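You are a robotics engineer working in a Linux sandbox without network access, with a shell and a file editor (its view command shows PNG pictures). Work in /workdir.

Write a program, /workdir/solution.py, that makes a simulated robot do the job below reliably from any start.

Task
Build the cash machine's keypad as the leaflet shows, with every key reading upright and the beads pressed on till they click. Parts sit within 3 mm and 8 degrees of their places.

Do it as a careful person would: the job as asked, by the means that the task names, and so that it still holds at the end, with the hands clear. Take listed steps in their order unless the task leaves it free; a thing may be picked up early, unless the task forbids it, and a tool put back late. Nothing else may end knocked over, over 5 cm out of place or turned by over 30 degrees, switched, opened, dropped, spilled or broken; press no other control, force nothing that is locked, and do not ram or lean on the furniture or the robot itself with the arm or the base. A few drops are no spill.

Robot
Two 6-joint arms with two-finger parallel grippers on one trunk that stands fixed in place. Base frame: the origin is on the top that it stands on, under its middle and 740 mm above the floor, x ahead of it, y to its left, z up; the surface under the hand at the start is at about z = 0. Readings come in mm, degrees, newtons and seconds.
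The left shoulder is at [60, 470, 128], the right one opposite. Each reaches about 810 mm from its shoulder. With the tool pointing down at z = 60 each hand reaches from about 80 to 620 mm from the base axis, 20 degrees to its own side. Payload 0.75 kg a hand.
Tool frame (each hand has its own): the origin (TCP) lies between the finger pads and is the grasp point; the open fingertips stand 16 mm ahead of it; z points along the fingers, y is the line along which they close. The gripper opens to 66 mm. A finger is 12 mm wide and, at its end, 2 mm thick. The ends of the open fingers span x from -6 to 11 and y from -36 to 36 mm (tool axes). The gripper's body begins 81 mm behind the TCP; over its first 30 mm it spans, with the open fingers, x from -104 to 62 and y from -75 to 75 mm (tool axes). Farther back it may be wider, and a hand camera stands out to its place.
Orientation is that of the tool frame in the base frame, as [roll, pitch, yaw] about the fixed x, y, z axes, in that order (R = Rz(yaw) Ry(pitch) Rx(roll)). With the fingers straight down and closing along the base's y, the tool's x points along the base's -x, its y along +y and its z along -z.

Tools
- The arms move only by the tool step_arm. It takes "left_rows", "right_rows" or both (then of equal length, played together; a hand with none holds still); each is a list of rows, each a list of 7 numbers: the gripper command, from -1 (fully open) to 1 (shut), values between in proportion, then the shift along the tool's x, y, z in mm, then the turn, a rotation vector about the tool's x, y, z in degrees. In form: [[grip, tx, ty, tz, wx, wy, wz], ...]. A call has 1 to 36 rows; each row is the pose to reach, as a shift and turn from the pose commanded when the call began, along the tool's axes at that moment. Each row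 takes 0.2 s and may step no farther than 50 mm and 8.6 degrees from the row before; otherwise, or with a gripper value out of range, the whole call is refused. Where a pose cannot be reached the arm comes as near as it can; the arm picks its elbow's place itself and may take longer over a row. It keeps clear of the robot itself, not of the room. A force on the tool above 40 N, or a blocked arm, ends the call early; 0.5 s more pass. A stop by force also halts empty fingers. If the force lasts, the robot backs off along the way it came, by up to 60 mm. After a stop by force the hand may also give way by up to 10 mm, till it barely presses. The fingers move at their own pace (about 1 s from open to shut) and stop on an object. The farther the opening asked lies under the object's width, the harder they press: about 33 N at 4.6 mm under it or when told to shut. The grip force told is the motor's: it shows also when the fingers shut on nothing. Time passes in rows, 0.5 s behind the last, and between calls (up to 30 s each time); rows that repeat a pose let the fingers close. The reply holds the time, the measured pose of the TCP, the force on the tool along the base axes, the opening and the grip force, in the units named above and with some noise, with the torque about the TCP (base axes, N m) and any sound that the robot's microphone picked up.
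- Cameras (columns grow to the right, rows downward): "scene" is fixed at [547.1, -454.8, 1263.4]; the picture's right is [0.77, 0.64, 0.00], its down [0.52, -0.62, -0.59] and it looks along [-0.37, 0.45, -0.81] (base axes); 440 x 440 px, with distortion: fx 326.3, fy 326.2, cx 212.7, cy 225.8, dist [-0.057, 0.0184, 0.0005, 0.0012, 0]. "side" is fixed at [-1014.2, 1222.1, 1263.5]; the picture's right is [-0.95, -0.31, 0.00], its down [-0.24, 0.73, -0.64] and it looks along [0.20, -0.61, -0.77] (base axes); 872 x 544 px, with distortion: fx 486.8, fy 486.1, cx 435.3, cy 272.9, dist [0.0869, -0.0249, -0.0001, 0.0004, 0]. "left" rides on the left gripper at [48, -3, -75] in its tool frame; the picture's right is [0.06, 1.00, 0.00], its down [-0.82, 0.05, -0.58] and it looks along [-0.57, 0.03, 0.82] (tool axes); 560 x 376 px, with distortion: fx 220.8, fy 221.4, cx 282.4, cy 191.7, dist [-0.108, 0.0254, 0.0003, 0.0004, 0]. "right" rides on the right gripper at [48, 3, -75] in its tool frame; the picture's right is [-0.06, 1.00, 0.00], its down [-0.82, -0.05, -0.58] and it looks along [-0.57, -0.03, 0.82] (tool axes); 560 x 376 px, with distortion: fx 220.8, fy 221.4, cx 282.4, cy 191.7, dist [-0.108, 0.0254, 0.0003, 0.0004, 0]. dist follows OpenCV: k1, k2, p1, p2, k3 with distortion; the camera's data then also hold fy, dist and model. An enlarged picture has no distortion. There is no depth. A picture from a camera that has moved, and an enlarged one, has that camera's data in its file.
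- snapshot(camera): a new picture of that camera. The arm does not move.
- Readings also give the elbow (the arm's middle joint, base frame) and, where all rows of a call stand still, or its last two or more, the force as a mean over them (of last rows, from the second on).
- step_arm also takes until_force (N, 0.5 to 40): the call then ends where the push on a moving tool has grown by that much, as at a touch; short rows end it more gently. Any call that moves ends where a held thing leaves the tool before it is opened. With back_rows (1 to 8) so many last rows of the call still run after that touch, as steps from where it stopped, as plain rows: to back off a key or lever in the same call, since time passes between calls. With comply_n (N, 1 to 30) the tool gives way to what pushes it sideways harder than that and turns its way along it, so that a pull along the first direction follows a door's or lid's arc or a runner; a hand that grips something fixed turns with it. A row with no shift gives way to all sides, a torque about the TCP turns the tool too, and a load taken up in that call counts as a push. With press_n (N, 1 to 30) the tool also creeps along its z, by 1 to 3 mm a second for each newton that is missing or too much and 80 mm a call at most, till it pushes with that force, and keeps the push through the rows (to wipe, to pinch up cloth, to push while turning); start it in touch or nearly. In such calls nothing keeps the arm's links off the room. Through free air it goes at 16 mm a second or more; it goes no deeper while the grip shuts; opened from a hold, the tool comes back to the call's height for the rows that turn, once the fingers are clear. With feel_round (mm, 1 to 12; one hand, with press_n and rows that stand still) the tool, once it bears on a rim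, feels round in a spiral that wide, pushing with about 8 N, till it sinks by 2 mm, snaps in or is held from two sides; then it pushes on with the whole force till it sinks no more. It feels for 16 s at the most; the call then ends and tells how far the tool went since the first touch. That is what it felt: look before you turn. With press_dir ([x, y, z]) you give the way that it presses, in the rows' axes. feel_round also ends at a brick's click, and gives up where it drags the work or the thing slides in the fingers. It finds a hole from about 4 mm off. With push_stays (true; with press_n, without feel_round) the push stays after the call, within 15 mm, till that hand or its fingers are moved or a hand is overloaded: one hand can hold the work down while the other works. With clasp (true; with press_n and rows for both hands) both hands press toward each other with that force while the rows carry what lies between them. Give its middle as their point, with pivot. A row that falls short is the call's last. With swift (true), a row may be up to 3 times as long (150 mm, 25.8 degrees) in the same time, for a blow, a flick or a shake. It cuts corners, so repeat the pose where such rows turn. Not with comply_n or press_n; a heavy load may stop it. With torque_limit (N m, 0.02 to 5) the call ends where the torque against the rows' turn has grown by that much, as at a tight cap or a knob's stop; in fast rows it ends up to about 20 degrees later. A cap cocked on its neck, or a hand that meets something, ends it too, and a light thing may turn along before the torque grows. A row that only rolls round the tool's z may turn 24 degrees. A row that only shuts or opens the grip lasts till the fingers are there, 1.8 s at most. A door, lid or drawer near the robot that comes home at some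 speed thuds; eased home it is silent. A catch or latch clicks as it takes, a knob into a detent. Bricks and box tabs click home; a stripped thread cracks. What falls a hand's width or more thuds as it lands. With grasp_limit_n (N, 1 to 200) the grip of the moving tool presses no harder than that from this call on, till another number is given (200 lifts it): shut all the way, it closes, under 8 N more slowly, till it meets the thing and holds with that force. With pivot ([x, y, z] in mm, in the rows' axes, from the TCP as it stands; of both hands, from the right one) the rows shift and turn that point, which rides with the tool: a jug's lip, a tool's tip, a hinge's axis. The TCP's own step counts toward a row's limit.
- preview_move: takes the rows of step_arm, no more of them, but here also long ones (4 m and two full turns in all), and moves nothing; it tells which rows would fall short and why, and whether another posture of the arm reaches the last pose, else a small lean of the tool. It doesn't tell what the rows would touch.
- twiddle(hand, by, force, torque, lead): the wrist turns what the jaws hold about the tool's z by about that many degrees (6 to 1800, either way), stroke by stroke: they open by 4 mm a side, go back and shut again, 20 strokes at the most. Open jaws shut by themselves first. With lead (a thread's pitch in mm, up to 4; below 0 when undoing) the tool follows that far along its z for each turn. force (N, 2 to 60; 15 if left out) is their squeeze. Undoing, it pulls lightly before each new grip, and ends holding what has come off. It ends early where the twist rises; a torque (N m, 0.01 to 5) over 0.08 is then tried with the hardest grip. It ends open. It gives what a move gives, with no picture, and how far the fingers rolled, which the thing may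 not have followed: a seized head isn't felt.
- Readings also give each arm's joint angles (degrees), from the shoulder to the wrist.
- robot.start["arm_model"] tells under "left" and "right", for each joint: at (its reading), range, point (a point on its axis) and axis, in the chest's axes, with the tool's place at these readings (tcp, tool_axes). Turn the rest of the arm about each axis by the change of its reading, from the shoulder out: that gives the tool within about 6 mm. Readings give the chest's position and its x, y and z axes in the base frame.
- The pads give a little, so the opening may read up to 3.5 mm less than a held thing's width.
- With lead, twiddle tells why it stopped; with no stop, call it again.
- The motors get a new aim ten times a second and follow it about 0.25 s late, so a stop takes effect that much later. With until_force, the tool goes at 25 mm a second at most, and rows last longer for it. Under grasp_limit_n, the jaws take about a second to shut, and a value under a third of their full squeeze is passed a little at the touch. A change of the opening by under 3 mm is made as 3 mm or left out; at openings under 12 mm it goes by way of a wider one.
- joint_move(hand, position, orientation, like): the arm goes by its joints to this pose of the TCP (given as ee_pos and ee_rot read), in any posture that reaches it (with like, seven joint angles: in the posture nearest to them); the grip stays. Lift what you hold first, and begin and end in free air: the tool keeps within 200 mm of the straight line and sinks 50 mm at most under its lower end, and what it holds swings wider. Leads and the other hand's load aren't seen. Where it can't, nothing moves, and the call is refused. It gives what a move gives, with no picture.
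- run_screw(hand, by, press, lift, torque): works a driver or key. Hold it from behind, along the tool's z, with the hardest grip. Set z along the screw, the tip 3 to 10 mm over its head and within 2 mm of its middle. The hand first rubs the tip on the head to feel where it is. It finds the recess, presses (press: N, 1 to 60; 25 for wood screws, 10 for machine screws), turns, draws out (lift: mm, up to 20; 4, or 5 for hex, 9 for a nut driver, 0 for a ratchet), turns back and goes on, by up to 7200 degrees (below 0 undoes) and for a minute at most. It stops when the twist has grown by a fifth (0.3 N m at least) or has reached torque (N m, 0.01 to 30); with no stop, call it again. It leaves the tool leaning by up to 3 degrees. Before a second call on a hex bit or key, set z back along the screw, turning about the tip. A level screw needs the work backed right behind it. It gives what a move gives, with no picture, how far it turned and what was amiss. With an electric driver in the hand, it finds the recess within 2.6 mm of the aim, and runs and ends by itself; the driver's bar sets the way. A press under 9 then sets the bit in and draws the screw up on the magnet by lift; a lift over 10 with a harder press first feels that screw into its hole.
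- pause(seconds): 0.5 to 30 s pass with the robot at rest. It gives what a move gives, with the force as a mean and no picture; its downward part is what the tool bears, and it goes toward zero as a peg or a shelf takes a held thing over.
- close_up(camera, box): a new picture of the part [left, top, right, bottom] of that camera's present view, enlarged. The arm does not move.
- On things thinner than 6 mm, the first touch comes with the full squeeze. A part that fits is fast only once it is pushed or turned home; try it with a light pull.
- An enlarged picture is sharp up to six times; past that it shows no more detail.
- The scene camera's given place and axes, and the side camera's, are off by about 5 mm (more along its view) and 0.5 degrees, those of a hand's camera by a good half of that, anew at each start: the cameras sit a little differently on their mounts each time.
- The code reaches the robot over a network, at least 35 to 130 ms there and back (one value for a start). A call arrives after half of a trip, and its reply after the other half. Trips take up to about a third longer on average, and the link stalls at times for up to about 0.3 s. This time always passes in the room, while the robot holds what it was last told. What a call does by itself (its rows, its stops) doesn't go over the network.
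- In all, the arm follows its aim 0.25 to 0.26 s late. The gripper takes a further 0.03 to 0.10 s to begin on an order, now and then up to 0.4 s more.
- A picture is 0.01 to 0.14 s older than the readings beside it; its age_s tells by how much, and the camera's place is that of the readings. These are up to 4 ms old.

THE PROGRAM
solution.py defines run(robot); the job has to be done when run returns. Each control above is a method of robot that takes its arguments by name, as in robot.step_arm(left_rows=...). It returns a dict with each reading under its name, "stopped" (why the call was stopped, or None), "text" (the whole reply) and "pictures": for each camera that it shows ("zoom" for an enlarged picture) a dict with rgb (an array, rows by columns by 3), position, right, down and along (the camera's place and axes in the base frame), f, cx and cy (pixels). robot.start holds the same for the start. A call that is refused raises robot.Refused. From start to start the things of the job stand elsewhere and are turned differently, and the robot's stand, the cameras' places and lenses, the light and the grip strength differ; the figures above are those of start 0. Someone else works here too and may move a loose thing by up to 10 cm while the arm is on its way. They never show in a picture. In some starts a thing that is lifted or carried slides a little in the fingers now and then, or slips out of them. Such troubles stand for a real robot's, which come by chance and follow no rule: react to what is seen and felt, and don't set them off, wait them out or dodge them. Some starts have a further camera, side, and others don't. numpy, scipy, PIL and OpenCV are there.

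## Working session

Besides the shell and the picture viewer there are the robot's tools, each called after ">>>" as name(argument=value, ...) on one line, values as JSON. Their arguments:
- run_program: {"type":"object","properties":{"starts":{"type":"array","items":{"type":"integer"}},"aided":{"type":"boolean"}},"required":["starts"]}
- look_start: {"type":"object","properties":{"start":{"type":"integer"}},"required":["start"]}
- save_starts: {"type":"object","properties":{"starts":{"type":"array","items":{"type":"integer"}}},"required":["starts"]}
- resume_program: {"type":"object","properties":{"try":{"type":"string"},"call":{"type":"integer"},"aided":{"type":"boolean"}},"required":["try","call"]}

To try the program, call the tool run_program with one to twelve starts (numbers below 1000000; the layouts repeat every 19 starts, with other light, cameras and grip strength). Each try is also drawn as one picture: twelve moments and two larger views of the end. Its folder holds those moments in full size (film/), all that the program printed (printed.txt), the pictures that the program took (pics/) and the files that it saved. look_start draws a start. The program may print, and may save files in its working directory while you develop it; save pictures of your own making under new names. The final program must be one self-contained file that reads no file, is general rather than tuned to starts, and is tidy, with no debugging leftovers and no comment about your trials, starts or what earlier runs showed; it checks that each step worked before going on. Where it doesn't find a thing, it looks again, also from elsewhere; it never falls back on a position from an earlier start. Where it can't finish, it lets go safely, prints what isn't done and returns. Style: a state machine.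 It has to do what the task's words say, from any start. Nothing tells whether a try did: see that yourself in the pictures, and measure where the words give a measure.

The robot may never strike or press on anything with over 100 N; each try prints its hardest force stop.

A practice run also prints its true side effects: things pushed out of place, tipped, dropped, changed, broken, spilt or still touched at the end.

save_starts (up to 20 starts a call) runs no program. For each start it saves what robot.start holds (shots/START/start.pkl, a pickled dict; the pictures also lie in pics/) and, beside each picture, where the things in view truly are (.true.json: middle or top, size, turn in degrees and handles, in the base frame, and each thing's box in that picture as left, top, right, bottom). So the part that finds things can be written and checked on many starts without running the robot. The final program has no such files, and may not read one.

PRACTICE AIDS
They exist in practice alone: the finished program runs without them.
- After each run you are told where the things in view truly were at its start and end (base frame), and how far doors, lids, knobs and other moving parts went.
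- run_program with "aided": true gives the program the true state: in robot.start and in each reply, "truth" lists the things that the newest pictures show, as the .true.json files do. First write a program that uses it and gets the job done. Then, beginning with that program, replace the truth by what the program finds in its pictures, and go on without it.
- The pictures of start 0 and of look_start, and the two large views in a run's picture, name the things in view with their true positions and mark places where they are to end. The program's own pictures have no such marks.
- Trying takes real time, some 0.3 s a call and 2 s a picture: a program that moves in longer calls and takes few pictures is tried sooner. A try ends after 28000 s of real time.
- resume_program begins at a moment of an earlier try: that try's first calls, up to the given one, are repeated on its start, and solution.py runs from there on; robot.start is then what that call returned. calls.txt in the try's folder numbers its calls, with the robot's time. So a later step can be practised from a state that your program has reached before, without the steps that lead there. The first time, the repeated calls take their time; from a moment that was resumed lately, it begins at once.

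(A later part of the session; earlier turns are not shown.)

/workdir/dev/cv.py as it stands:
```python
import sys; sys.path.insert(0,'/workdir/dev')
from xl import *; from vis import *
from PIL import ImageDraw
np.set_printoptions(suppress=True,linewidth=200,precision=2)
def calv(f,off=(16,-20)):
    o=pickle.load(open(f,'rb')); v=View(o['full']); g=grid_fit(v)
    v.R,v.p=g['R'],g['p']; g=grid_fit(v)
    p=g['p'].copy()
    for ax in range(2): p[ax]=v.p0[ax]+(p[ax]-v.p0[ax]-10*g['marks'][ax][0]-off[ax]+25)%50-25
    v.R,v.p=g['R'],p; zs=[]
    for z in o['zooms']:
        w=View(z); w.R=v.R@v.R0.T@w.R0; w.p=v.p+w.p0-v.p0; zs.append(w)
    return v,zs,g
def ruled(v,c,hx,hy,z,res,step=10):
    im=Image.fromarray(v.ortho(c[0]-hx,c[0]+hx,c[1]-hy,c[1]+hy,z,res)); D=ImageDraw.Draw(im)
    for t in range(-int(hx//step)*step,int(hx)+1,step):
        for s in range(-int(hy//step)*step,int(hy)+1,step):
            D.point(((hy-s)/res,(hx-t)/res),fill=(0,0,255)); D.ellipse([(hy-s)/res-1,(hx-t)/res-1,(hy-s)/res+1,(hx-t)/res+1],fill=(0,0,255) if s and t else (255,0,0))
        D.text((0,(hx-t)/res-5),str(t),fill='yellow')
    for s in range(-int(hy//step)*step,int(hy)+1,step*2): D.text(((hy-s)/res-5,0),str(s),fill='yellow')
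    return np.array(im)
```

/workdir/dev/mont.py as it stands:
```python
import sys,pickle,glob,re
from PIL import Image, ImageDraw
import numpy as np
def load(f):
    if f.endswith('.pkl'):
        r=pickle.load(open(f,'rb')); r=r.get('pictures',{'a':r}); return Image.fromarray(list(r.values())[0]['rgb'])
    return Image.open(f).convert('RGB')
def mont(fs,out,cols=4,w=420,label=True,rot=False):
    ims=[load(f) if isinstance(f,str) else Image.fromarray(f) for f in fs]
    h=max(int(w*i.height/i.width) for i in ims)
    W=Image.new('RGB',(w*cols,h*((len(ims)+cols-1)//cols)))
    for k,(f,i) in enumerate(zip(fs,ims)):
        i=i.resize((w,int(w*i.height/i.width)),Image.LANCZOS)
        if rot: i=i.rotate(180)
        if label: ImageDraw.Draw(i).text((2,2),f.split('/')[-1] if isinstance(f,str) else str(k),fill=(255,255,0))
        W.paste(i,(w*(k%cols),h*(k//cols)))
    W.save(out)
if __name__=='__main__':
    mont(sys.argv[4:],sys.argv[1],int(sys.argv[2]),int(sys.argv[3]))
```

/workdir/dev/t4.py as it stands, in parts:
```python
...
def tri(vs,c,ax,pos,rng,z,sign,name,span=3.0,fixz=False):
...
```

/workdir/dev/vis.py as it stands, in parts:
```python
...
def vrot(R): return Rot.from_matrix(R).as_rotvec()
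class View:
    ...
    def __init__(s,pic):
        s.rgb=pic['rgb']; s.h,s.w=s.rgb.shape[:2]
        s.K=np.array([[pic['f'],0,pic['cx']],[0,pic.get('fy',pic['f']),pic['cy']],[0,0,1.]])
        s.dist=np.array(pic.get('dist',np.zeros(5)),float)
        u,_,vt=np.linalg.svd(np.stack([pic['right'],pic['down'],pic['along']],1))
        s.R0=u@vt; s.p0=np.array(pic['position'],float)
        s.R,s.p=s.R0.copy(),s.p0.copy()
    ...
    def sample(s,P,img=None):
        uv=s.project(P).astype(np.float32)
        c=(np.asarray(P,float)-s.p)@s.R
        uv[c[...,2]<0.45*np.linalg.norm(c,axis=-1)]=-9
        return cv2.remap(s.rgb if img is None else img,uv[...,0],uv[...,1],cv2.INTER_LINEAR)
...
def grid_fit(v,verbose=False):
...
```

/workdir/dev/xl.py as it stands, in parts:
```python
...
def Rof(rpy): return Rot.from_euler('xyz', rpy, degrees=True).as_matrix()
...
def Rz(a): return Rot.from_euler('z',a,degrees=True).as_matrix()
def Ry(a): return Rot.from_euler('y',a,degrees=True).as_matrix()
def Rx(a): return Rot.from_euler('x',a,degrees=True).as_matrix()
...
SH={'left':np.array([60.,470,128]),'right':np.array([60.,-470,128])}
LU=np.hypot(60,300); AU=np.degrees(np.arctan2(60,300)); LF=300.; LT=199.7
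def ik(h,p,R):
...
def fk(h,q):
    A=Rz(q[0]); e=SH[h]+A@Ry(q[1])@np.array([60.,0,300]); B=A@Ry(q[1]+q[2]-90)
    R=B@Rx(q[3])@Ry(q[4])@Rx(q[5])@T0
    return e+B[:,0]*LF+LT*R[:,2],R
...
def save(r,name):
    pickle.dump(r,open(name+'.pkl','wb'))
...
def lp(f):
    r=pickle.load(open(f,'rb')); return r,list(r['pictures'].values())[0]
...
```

View /workdir/v/a.png

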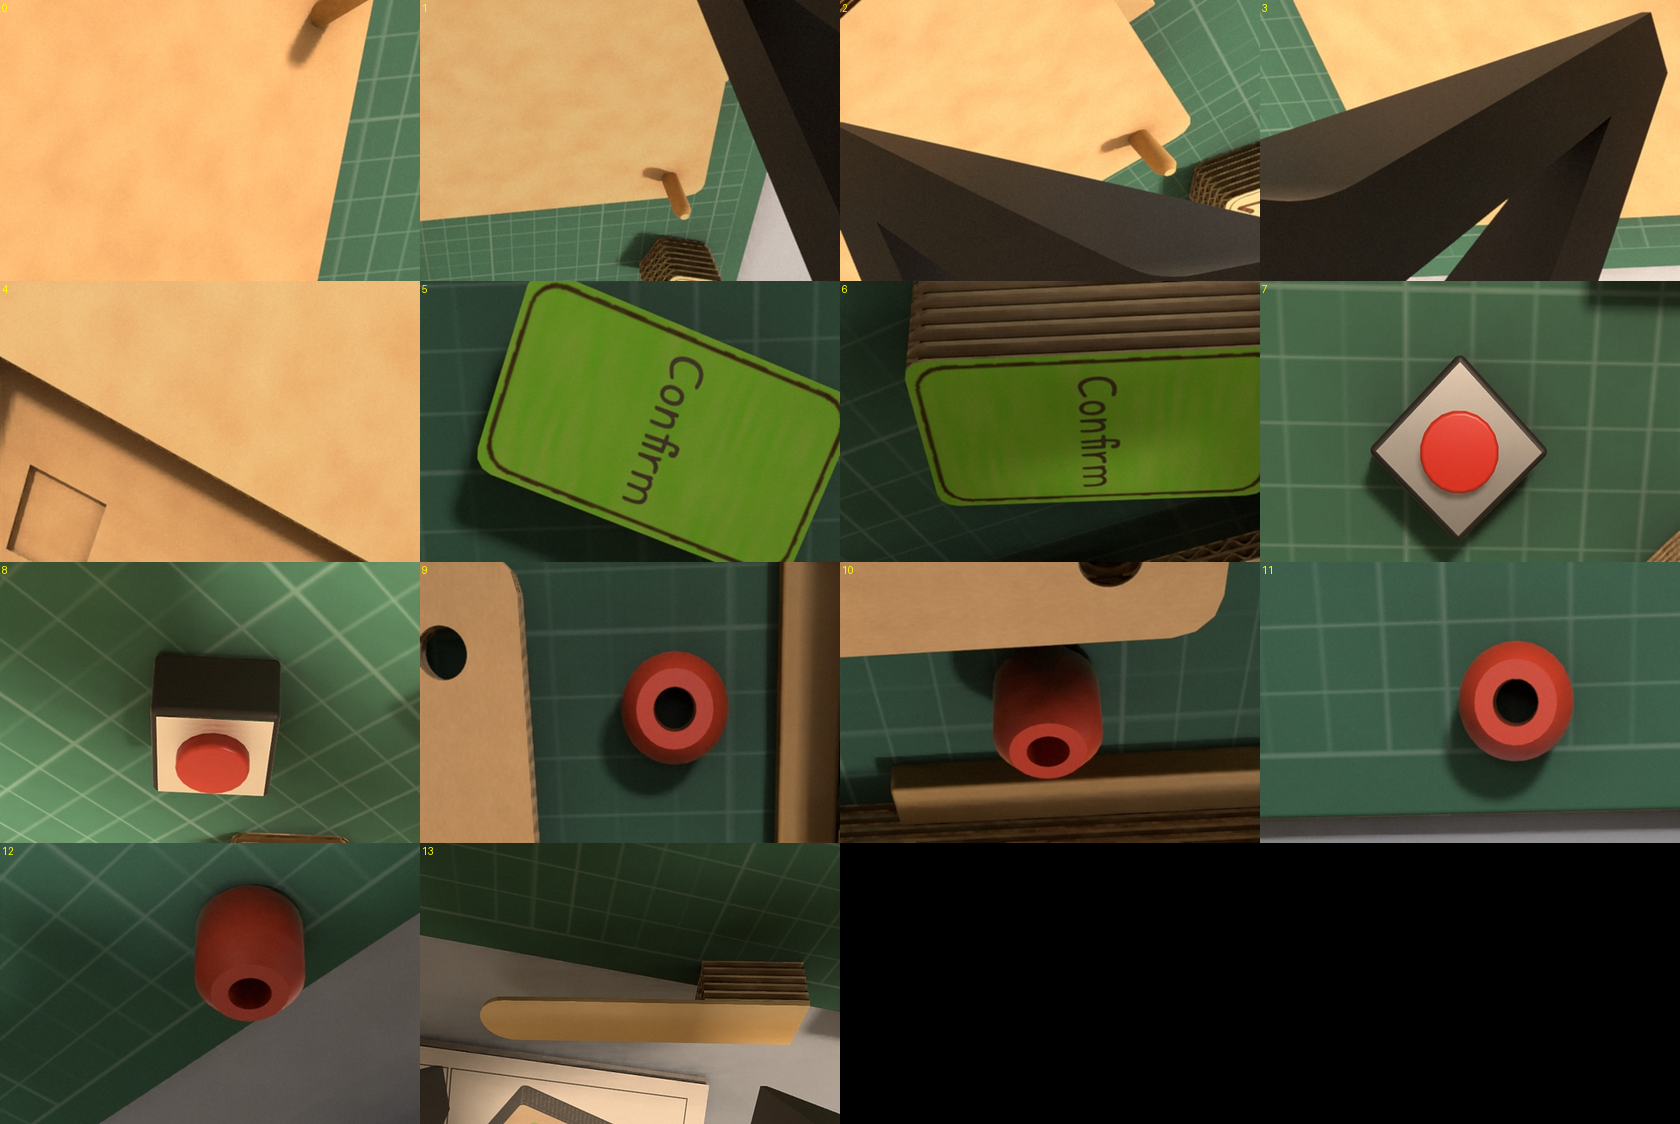

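```bash
cd /workdir; sed -i "s/s.K=np.array(\[\[pic\['f'\],0,pic\['cx'\]\],\[0,pic.get('fy',pic\['f'\]),pic\['cy'\]\]/s.K=np.array([[pic['f'],0,pic['cx']-0.5],[0,pic.get('fy',pic['f']),pic['cy']-0.5]/" dev/vis.py; grep -n "s.K=" dev/vis.py; python3 dev/t5.py | grep -v runs | head -12
cat > dev/t6.py <<'EOF'
from t4 import *
s,F=18,(400,-265)
vs=[]
for k in range(3):
    v,zs,g=calv(f'runs/007_start{s}/frame{k}.pkl'); vs+=zs[1:]
    if k==0: z0=zs
c=np.array(F,float)
for y in (68,30,-8):
    tri(vs,c,1,y+13.5,(30,46),26,1,f'col {y} left',span=1.5,fixz=True)
    tri(vs,c,1,y-13.5,(30,46),26,-1,f'col {y} right',span=1.5,fixz=True)
for x in (38,0,-38):
    tri(vs,c,0,x+13.5,(22,38),26,1,f'row {x} far',span=1.5,fixz=True)
    tri(vs,c,0,x-13.5,(22,38),26,-1,f'row {x} near',span=1.5,fixz=True)
tri(vs,c,1,-40,(-45,-10),26,1,'conf left',span=1.5,fixz=True)
tri(vs,c,1,-71,(-45,-10),26,-1,'conf right',span=1.5,fixz=True)
for x,sg in ((51.5,1),(10.5,-1),(1,1),(-52,-1)): tri(vs,c,0,x,(-65,-48),26,sg,'wide',span=1.5,fixz=True)
tri(vs,c,1,102,(-45,45),26,-1,'left',fixz=True);tri(vs,c,1,-102,(-45,45),26,1,'right',fixz=True);tri(vs,c,0,76,(-45,45),26,-1,'far',fixz=True);tri(vs,c,0,-76,(-45,45),26,1,'near',fixz=True)
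a=ruled(z0[1],c+[-30,55],50,55,26,0.13,5); b=ruled(z0[2],c+[-15,-55],50,55,26,0.13,5)
Image.fromarray(np.hstack([a,b])).save('v/a.png')
EOF
python3 dev/t6.py
```

```text
10:        s.K=np.array([[pic['f'],0,pic['cx']-0.5],[0,pic.get('fy',pic['f']),pic['cy']-0.5],[0,0,1.]])
stick left pos -46.03 z 16.51 [ 0.   -0.02  0.01  0.  ] [0.2 0.4 0.6 0.2]
stick right pos -65.41 z 16.79 [0. 0. 0. 0.] [0.1 0.3 0.5 0.1]
sw left pos -45.04 z 16.67 [ 0.01 -0.06  0.04  0.01] [0.2 0.4 0.6 0.2]
sw right pos -66.42 z 16.90 [-0.04 -0.03  0.02  0.06] [0.1 0.3 0.5 0.1]
stick far pos 47.01 z 16.54 [-0.1   0.    0.05  0.1  -0.05] [0.1 0.1 0.5 0.  0.3]
stick near pos 15.70 z 16.33 [-0.09  0.    0.08  0.15 -0.14] [-0.  -0.   0.4 -0.1  0.1]
sw far pos -22.08 z 16.42 [-0.1  -0.06  0.04  0.13] [-0.2 -0.2  0.1 -0.3]
sw near pos -43.41 z 16.17 [-0.05  0.01  0.04] [-0.3  0.  -0.4]
pocket left pos -27.89 z 32.00 [ 0.1  -0.2   0.05] [0.3 0.7 0.3]
pocket right pos -81.67 z 32.00 [ 0.04 -0.06 -0.01  0.04 -0.01] [-0.   0.3  0.4  0.  -0.3]
pocket far pos 57.11 z 32.00 [-0.01  0.09 -0.16  0.24 -0.11] [0.2 0.2 0.6 0.1 0.3]
pocket near pos -58.45 z 32.00 [0.] [-0.4]
col 68 left pos 81.72 z 26.00 [ 0.05 -0.05] [0.8 0.5]
col 68 right pos 52.80 z 26.00 [-0.03  0.07 -0.03] [0.3 0.6 0.4]
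col 30 left pos 43.81 z 26.00 [-0.05  0.05  0.  ] [0.2 0.6 0.3]
col 30 right pos 14.78 z 26.00 [-0.02 -0.07  0.13 -0.02 -0.02] [0.1 0.1 0.4 0.2 0.2]
col -8 left pos 5.76 z 26.00 [-0.01 -0.01  0.14 -0.11 -0.01] [0.  0.  0.3 0.1 0.1]
col -8 right pos -22.83 z 26.00 [ 0.32  0.27 -0.38 -0.28] [-0.1 -0.1  0.2 -0.1]
row 38 far pos 51.20 z 26.00 [0.] [0.3]
row 38 near pos 23.89 z 26.00 [-0.15 -0.1   0.15  0.1 ] [0.2 0.2 0.2 0. ]
row 0 far pos 12.44 z 26.00 [-0.17 -0.07  0.08  0.68] [ 0.1  0.1  0.1 -0. ]
row 0 near pos -14.06 z 26.00 [-0.15 -0.1   0.15  0.05  0.05] [-0.  -0.  -0.1 -0.2 -0.2]
row -38 far pos -24.97 z 26.00 [-0.16 -0.11  0.04  0.09  0.09] [-0.1 -0.1 -0.1 -0.3 -0.3]
row -38 near pos -52.03 z 26.00 [-0.05  0.05] [-0.3 -0.4]
conf left pos -40.23 z 26.00 [-0.05  0.1  -0.05] [-0.2  0.1 -0.2]
conf right pos -71.42 z 26.00 [-0.02  0.02] [-0.4 -0.3]
wide pos 51.40 z 26.00 [0.] [0.3]
wide pos 10.03 z 26.00 [-0.29  0.11  0.06] [ 0.1  0.1 -0.1]
wide pos 1.06 z 26.00 [-0.34  0.06  0.11] [ 0.   0.  -0.1]
wide pos -52.18 z 26.00 [-0.12  0.12] [-0.2 -0.3]
left pos 102.45 z 26.00 [ 0.05 -0.05 -0.  ] [0.5 0.9 0.6]
right pos -101.97 z 26.00 [0. 0.] [-0.6 -0.5]
far pos 75.85 z 26.00 [0.] [0.5]
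near pos -76.65 z 26.00 [0. 0.] [-0.4 -0.4]
```

View /workdir/v/a.png

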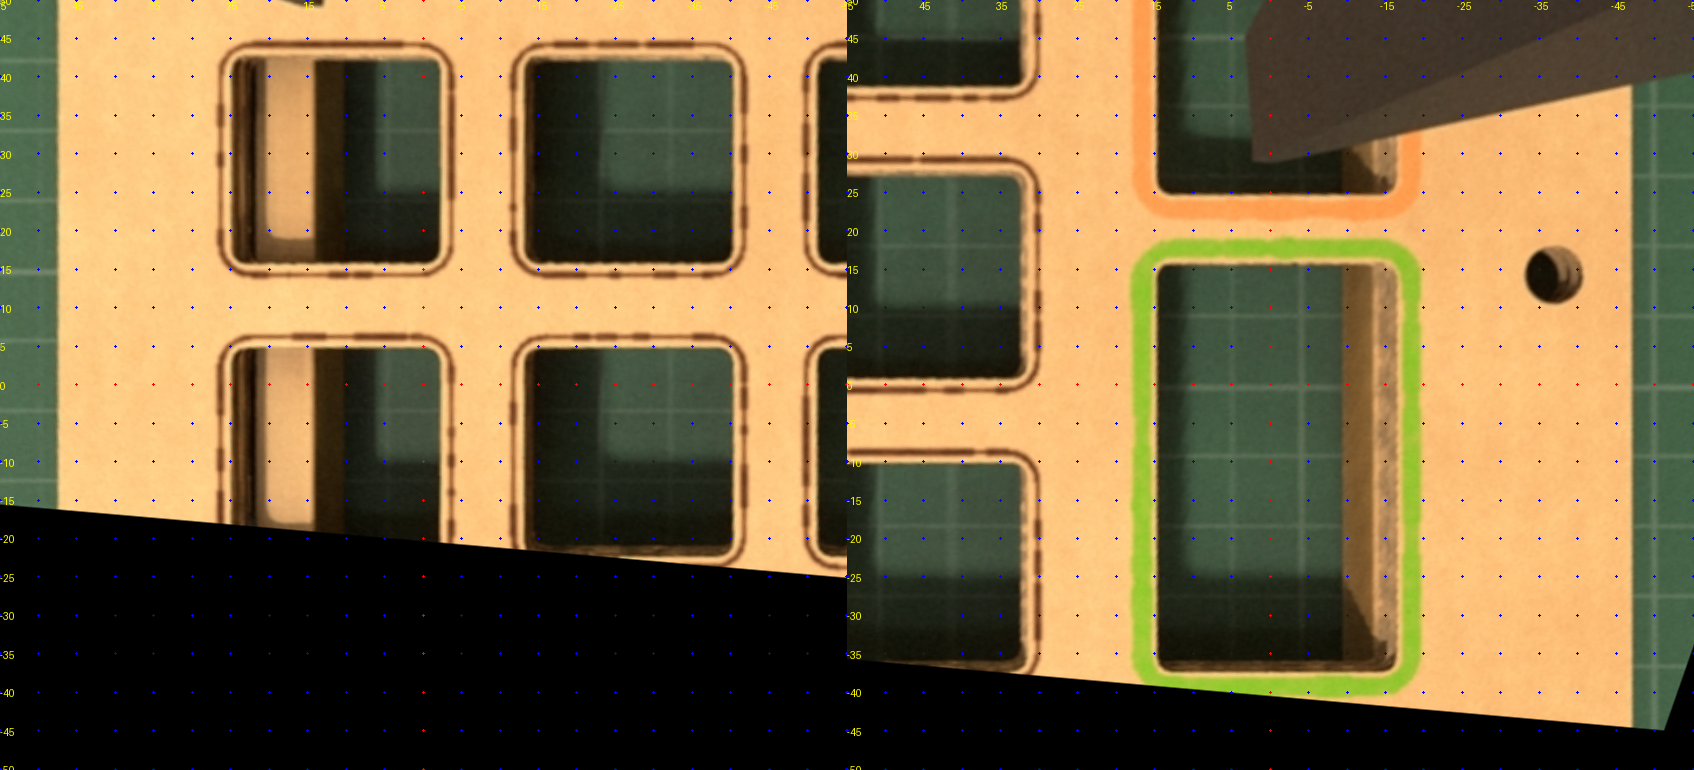

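```bash
cd /workdir; df -h . | tail -1
cat > dev/t7.py <<'EOF'
from cv import *
import glob
M={'left':(np.array([48,-3,-75.]),Rof([-35.1,0,86.55])),'right':(np.array([48,3,-75.]),Rof([-35.1,0,93.45]))}
def feats(h,q):
    p,R=fk(h,q); A=Rz(q[0]); e=SH[h]+A@Ry(q[1])@np.array([60.,0,300]); B=A@Ry(q[1]+q[2]-90); w=e+B[:,0]*LF
    ax=[(np.array([0,0,1.]),SH[h]),(A[:,1],SH[h]),(A[:,1],e),(B[:,0],w),((B@Rx(q[3]))[:,1],w),(R[:,2],w)]
    rot=lambda a,o: np.r_[np.degrees(a),np.cross(a,p-o)]*np.pi/180
    tr=lambda a: np.r_[0,0,0,a]
    F={f'q{i}':(rot(*a),3) for i,a in enumerate(ax)}
    for i in range(3): F[f'b{i}']=(tr(np.eye(3)[i]),4); F[f't{i}']=(tr(R[:,i]),3); F[f'r{i}']=(rot(R[:,i],p),.4); F[f'A{i}']=(tr(A[:,i]),4)
    for i in range(2): F[f'bt{i}']=(rot(np.eye(3)[i],SH[h]),.2)
    F['lu']=(tr((e-SH[h])/LU),2); F['lf']=(tr(B[:,0]),2)
    for i in (1,2,3,4):
        a,o=ax[i]; F[f'g{i}']=(rot(a,o)*np.cross(p-0.4*LT*R[:,2]-o,[0,0,-1])@np.eye(6)*0 if 0 else rot(a,o)*(np.cross(p-0.4*LT*R[:,2]-o,[0,0,-1])@a)/300,0.7)
    return F
for d in ('005_start2','007_start16','007_start15','007_start18','005_start10'):
  obs={'left':[],'right':[]}
  for f in glob.glob(f'runs/{d}/*.pkl'):
    o=pickle.load(open(f,'rb'))
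    if 'full' in o: pic,h=o['full'],o['h']
    else:
        h=list(o['pictures'])[0]; pic=o['pictures'][h]
        if h not in obs: continue
    v=View(pic); g=grid_fit(v)
    if g is None: continue
    v.R,v.p=g['R'],g['p']; g=grid_fit(v)
    if g['good']<0.8: continue
    Rt=v.R0@M[h][1].T; pt=v.p0-Rt@M[h][0]; E=g['R']@v.R0.T; dp=g['p']-v.p0
    for ax in range(2): dp[ax]=(dp[ax]-10*g['marks'][ax][0]-(16,-20)[ax]+25)%50-25
    obs[h].append((ik(h,pt,Rt)[0],np.r_[np.degrees(vrot(E)),dp+(E-np.eye(3))@(pt-v.p0)]))
  for h,O in obs.items():
    if len(O)<9: continue
    Fs=[feats(h,q) for q,_ in O]; names=list(Fs[0]); pr=np.array([Fs[0][n][1] for n in names])
    W=np.array([1/.1]*3+[1/.4]*3)
    A=np.concatenate([np.array([F[n][0] for n in names]).T*W[:,None] for F in Fs]); b=np.concatenate([e*W for _,e in O])
    H=np.linalg.inv(A.T@A+np.diag(1/pr**2)); x=H@A.T@b; r=(b-A@x).reshape(-1,6)/W
    loo=[np.linalg.solve(np.eye(6)-A[6*i:6*i+6]@H@A[6*i:6*i+6].T,r[i]*W)/W for i in range(len(O))]
    print(d,h,len(O),'rms',r.std(0),'loo',np.sqrt(np.mean(np.square(loo),0))); print('    ',' '.join(f'{n}={v:.1f}' for n,v in zip(names,x)))
EOF
python3 dev/t7.py
cat > dev/t8.py <<'EOF'
from cv import *
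def side(v,P,n,hs,z0,z1,res,step=5):
    S,Z=np.meshgrid(np.arange(-hs,hs,res),np.arange(z1,z0,-res))
    im=v.sample(np.array(P,float)+S[...,None]*np.array(n)+Z[...,None]*np.array([0,0,1.]))
    im=(255*(im/255.)**0.7).astype(np.uint8)
    for z in range(int(z0//step+1)*step,int(z1),step): im[int((z1-z)/res),::4]=(0,0,255) if z else (255,0,0)
    for z in range(-int(hs//step-1)*step,int(hs),step): im[::4,int((hs+z)/res)]=(0,0,255) if z else (255,0,0)
    return im
def face(v,P,hs,z0,z1,res,step=5):
    d=np.array(P)-v.p; d[2]=0; d/=np.linalg.norm(d); print('elev',np.degrees(np.arctan2(v.p[2]-P[2],np.hypot(*(P-v.p)[:2]))),d)
    return side(v,P,[d[1],-d[0],0],hs,z0,z1,res,step)
ims=[]
c=np.array([330-.6,-10+.25,32])
for k in (1,2):
    v,zs,g=calv(f'runs/007_start18/base{k}.pkl'); ims.append(face(zs[1],c+[-62,91,0],14,-8,32,0.08))
v,zs,g=calv(f'runs/007_start16/red_bead427_b.pkl'); ims.append(face(zs[0],np.array([427-.5,-119,8]),14,-10,30,0.08))
v,zs,g=calv(f'runs/007_start16/push_switch358_b.pkl'); ims.append(face(zs[0],np.array([358-.5,78,8]),14,-10,30,0.08))
a=np.hstack(ims); ims=[]
v,zs,g=calv(f'runs/007_start16/red_bead427_a.pkl'); ims.append(ruled(zs[0],(427,-119),14,14,23,0.08,2))
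v,zs,g=calv(f'runs/007_start16/push_switch358_a.pkl'); ims.append(ruled(zs[0],(358,78),14,14,23,0.08,2))
v,zs,g=calv(f'runs/007_start18/frame0.pkl'); ims.append(ruled(zs[0],(400-.5-62,-265+.25+91),14,14,26,0.08,2));ims.append(ruled(zs[2],(400-.5,-265+.25-92),14,14,26,0.08,2))
b=np.hstack(ims)
Image.fromarray(np.vstack([a,b])).save('v/a.png')
# leaflet
r,p=lp('runs/006_start2/g0.pkl'); v=View(p); g=grid_fit(v); v.R,v.p=g['R'],g['p']; print(v.p-v.p0)
r,p=lp('runs/004_start2/s0.pkl'); v2=View(p); g=grid_fit(v2); v2.R,v2.p=g['R'],g['p']
st=pickle.load(open('shots/2/start.pkl','rb'))
r,p=lp('runs/005_start2/scene.pkl'); a=View(p); b=View(st['pictures']['side'])
Image.fromarray(np.hstack([cv2.resize(a.rgb[40:200,120:300],None,fx=4,fy=4),cv2.resize(b.rgb,None,fx=640/544,fy=640/544)])).save('v/b.png')
EOF
python3 dev/t8.py
```

```text
/dev/vda        252G  1.9G   80G   3% /
005_start2 left 12 rms [0.04 0.06 0.02 0.25 0.13 0.21] loo [0.06 0.08 0.02 0.46 0.24 0.31]
     q0=-0.4 q1=-0.0 q2=-0.9 q3=1.2 q4=-0.2 q5=0.3 b0=-2.4 t0=-0.5 r0=-0.1 A0=-1.0 b1=-1.5 t1=0.3 r1=-0.1 A1=0.8 b2=-0.1 t2=-1.1 r2=0.0 A2=-0.1 bt0=0.2 bt1=0.4 lu=-0.3 lf=-0.3 g1=-0.1 g2=0.2 g3=0.1 g4=0.0
005_start2 right 9 rms [0.03 0.09 0.03 0.22 0.26 0.18] loo [0.04 0.11 0.04 0.52 0.5  0.32]
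     q0=1.0 q1=-0.0 q2=-0.0 q3=-2.9 q4=1.3 q5=-0.0 b0=3.5 t0=1.5 r0=-0.2 A0=1.1 b1=1.7 t1=1.7 r1=0.1 A1=1.4 b2=-0.6 t2=-0.1 r2=-0.0 A2=-0.6 bt0=-0.1 bt1=0.1 lu=0.6 lf=-0.4 g1=0.0 g2=-0.2 g3=0.1 g4=0.4
007_start16 left 9 rms [0.05 0.08 0.01 0.12 0.12 0.17] loo [0.07 0.11 0.02 0.74 0.2  0.31]
     q0=-0.6 q1=0.2 q2=-0.4 q3=1.7 q4=-0.7 q5=1.6 b0=-5.7 t0=3.3 r0=0.1 A0=-1.2 b1=-1.6 t1=3.9 r1=0.1 A1=-0.4 b2=-0.1 t2=-1.1 r2=0.0 A2=-0.1 bt0=0.3 bt1=-0.1 lu=0.2 lf=-0.1 g1=0.0 g2=-0.1 g3=-0.4 g4=-0.2
007_start16 right 9 rms [0.05 0.05 0.02 0.18 0.11 0.1 ] loo [0.1  0.07 0.04 0.4  0.32 0.24]
     q0=0.1 q1=0.4 q2=0.0 q3=-0.1 q4=1.1 q5=-1.5 b0=3.5 t0=0.0 r0=0.2 A0=-0.1 b1=-0.5 t1=-1.3 r1=-0.1 A1=0.2 b2=0.6 t2=-1.9 r2=-0.0 A2=0.6 bt0=-0.2 bt1=-0.3 lu=0.1 lf=-0.2 g1=-0.1 g2=0.2 g3=0.1 g4=0.0
007_start15 left 11 rms [0.05 0.14 0.05 0.26 0.16 0.25] loo [0.08 0.19 0.08 0.59 0.39 0.49]
     q0=-0.4 q1=-0.0 q2=-0.4 q3=0.9 q4=2.0 q5=0.6 b0=6.0 t0=0.0 r0=0.1 A0=-1.3 b1=-1.9 t1=1.1 r1=0.1 A1=0.9 b2=-0.2 t2=-4.7 r2=0.0 A2=-0.2 bt0=0.3 bt1=0.2 lu=0.3 lf=-1.0 g1=-0.1 g2=-0.1 g3=-0.3 g4=0.2
007_start18 left 9 rms [0.04 0.04 0.02 0.11 0.16 0.17] loo [0.08 0.07 0.03 0.86 0.37 0.29]
     q0=-1.1 q1=-0.0 q2=-0.5 q3=3.4 q4=-0.8 q5=-0.3 b0=-6.2 t0=3.9 r0=0.2 A0=0.0 b1=-2.8 t1=-2.9 r1=-0.1 A1=-0.8 b2=-0.1 t2=-5.5 r2=-0.0 A2=-0.1 bt0=0.0 bt1=0.2 lu=0.5 lf=-0.1 g1=-0.0 g2=-0.0 g3=0.2 g4=0.2
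007_start18 right 11 rms [0.04 0.04 0.03 0.18 0.15 0.13] loo [0.06 0.06 0.04 0.32 0.26 0.22]
     q0=-0.8 q1=0.2 q2=-0.3 q3=2.5 q4=-0.3 q5=0.7 b0=-1.8 t0=0.7 r0=-0.0 A0=-0.7 b1=-2.1 t1=-0.0 r1=0.3 A1=0.2 b2=0.7 t2=0.3 r2=0.0 A2=0.7 bt0=0.1 bt1=0.1 lu=0.6 lf=0.2 g1=-0.2 g2=0.2 g3=-0.1 g4=-0.2
005_start10 left 12 rms [0.05 0.05 0.04 0.1  0.18 0.19] loo [0.06 0.07 0.04 0.18 0.28 0.28]
     q0=-0.2 q1=-0.2 q2=-0.0 q3=0.5 q4=-0.1 q5=0.7 b0=0.4 t0=1.8 r0=-0.2 A0=-0.9 b1=-0.9 t1=0.8 r1=-0.0 A1=1.1 b2=-0.4 t2=-3.4 r2=0.0 A2=-0.4 bt0=0.0 bt1=0.0 lu=0.2 lf=-0.2 g1=-0.0 g2=0.1 g3=-0.3 g4=0.1
elev 36.8070899407128 [-0.33  0.94  0.  ]
elev 34.87286242970437 [-0.04  1.    0.  ]
elev 47.079698701782725 [ 0.74 -0.68  0.  ]
elev 43.133903028134895 [0.7  0.72 0.  ]
[-3.81 -2.02  2.09]
```

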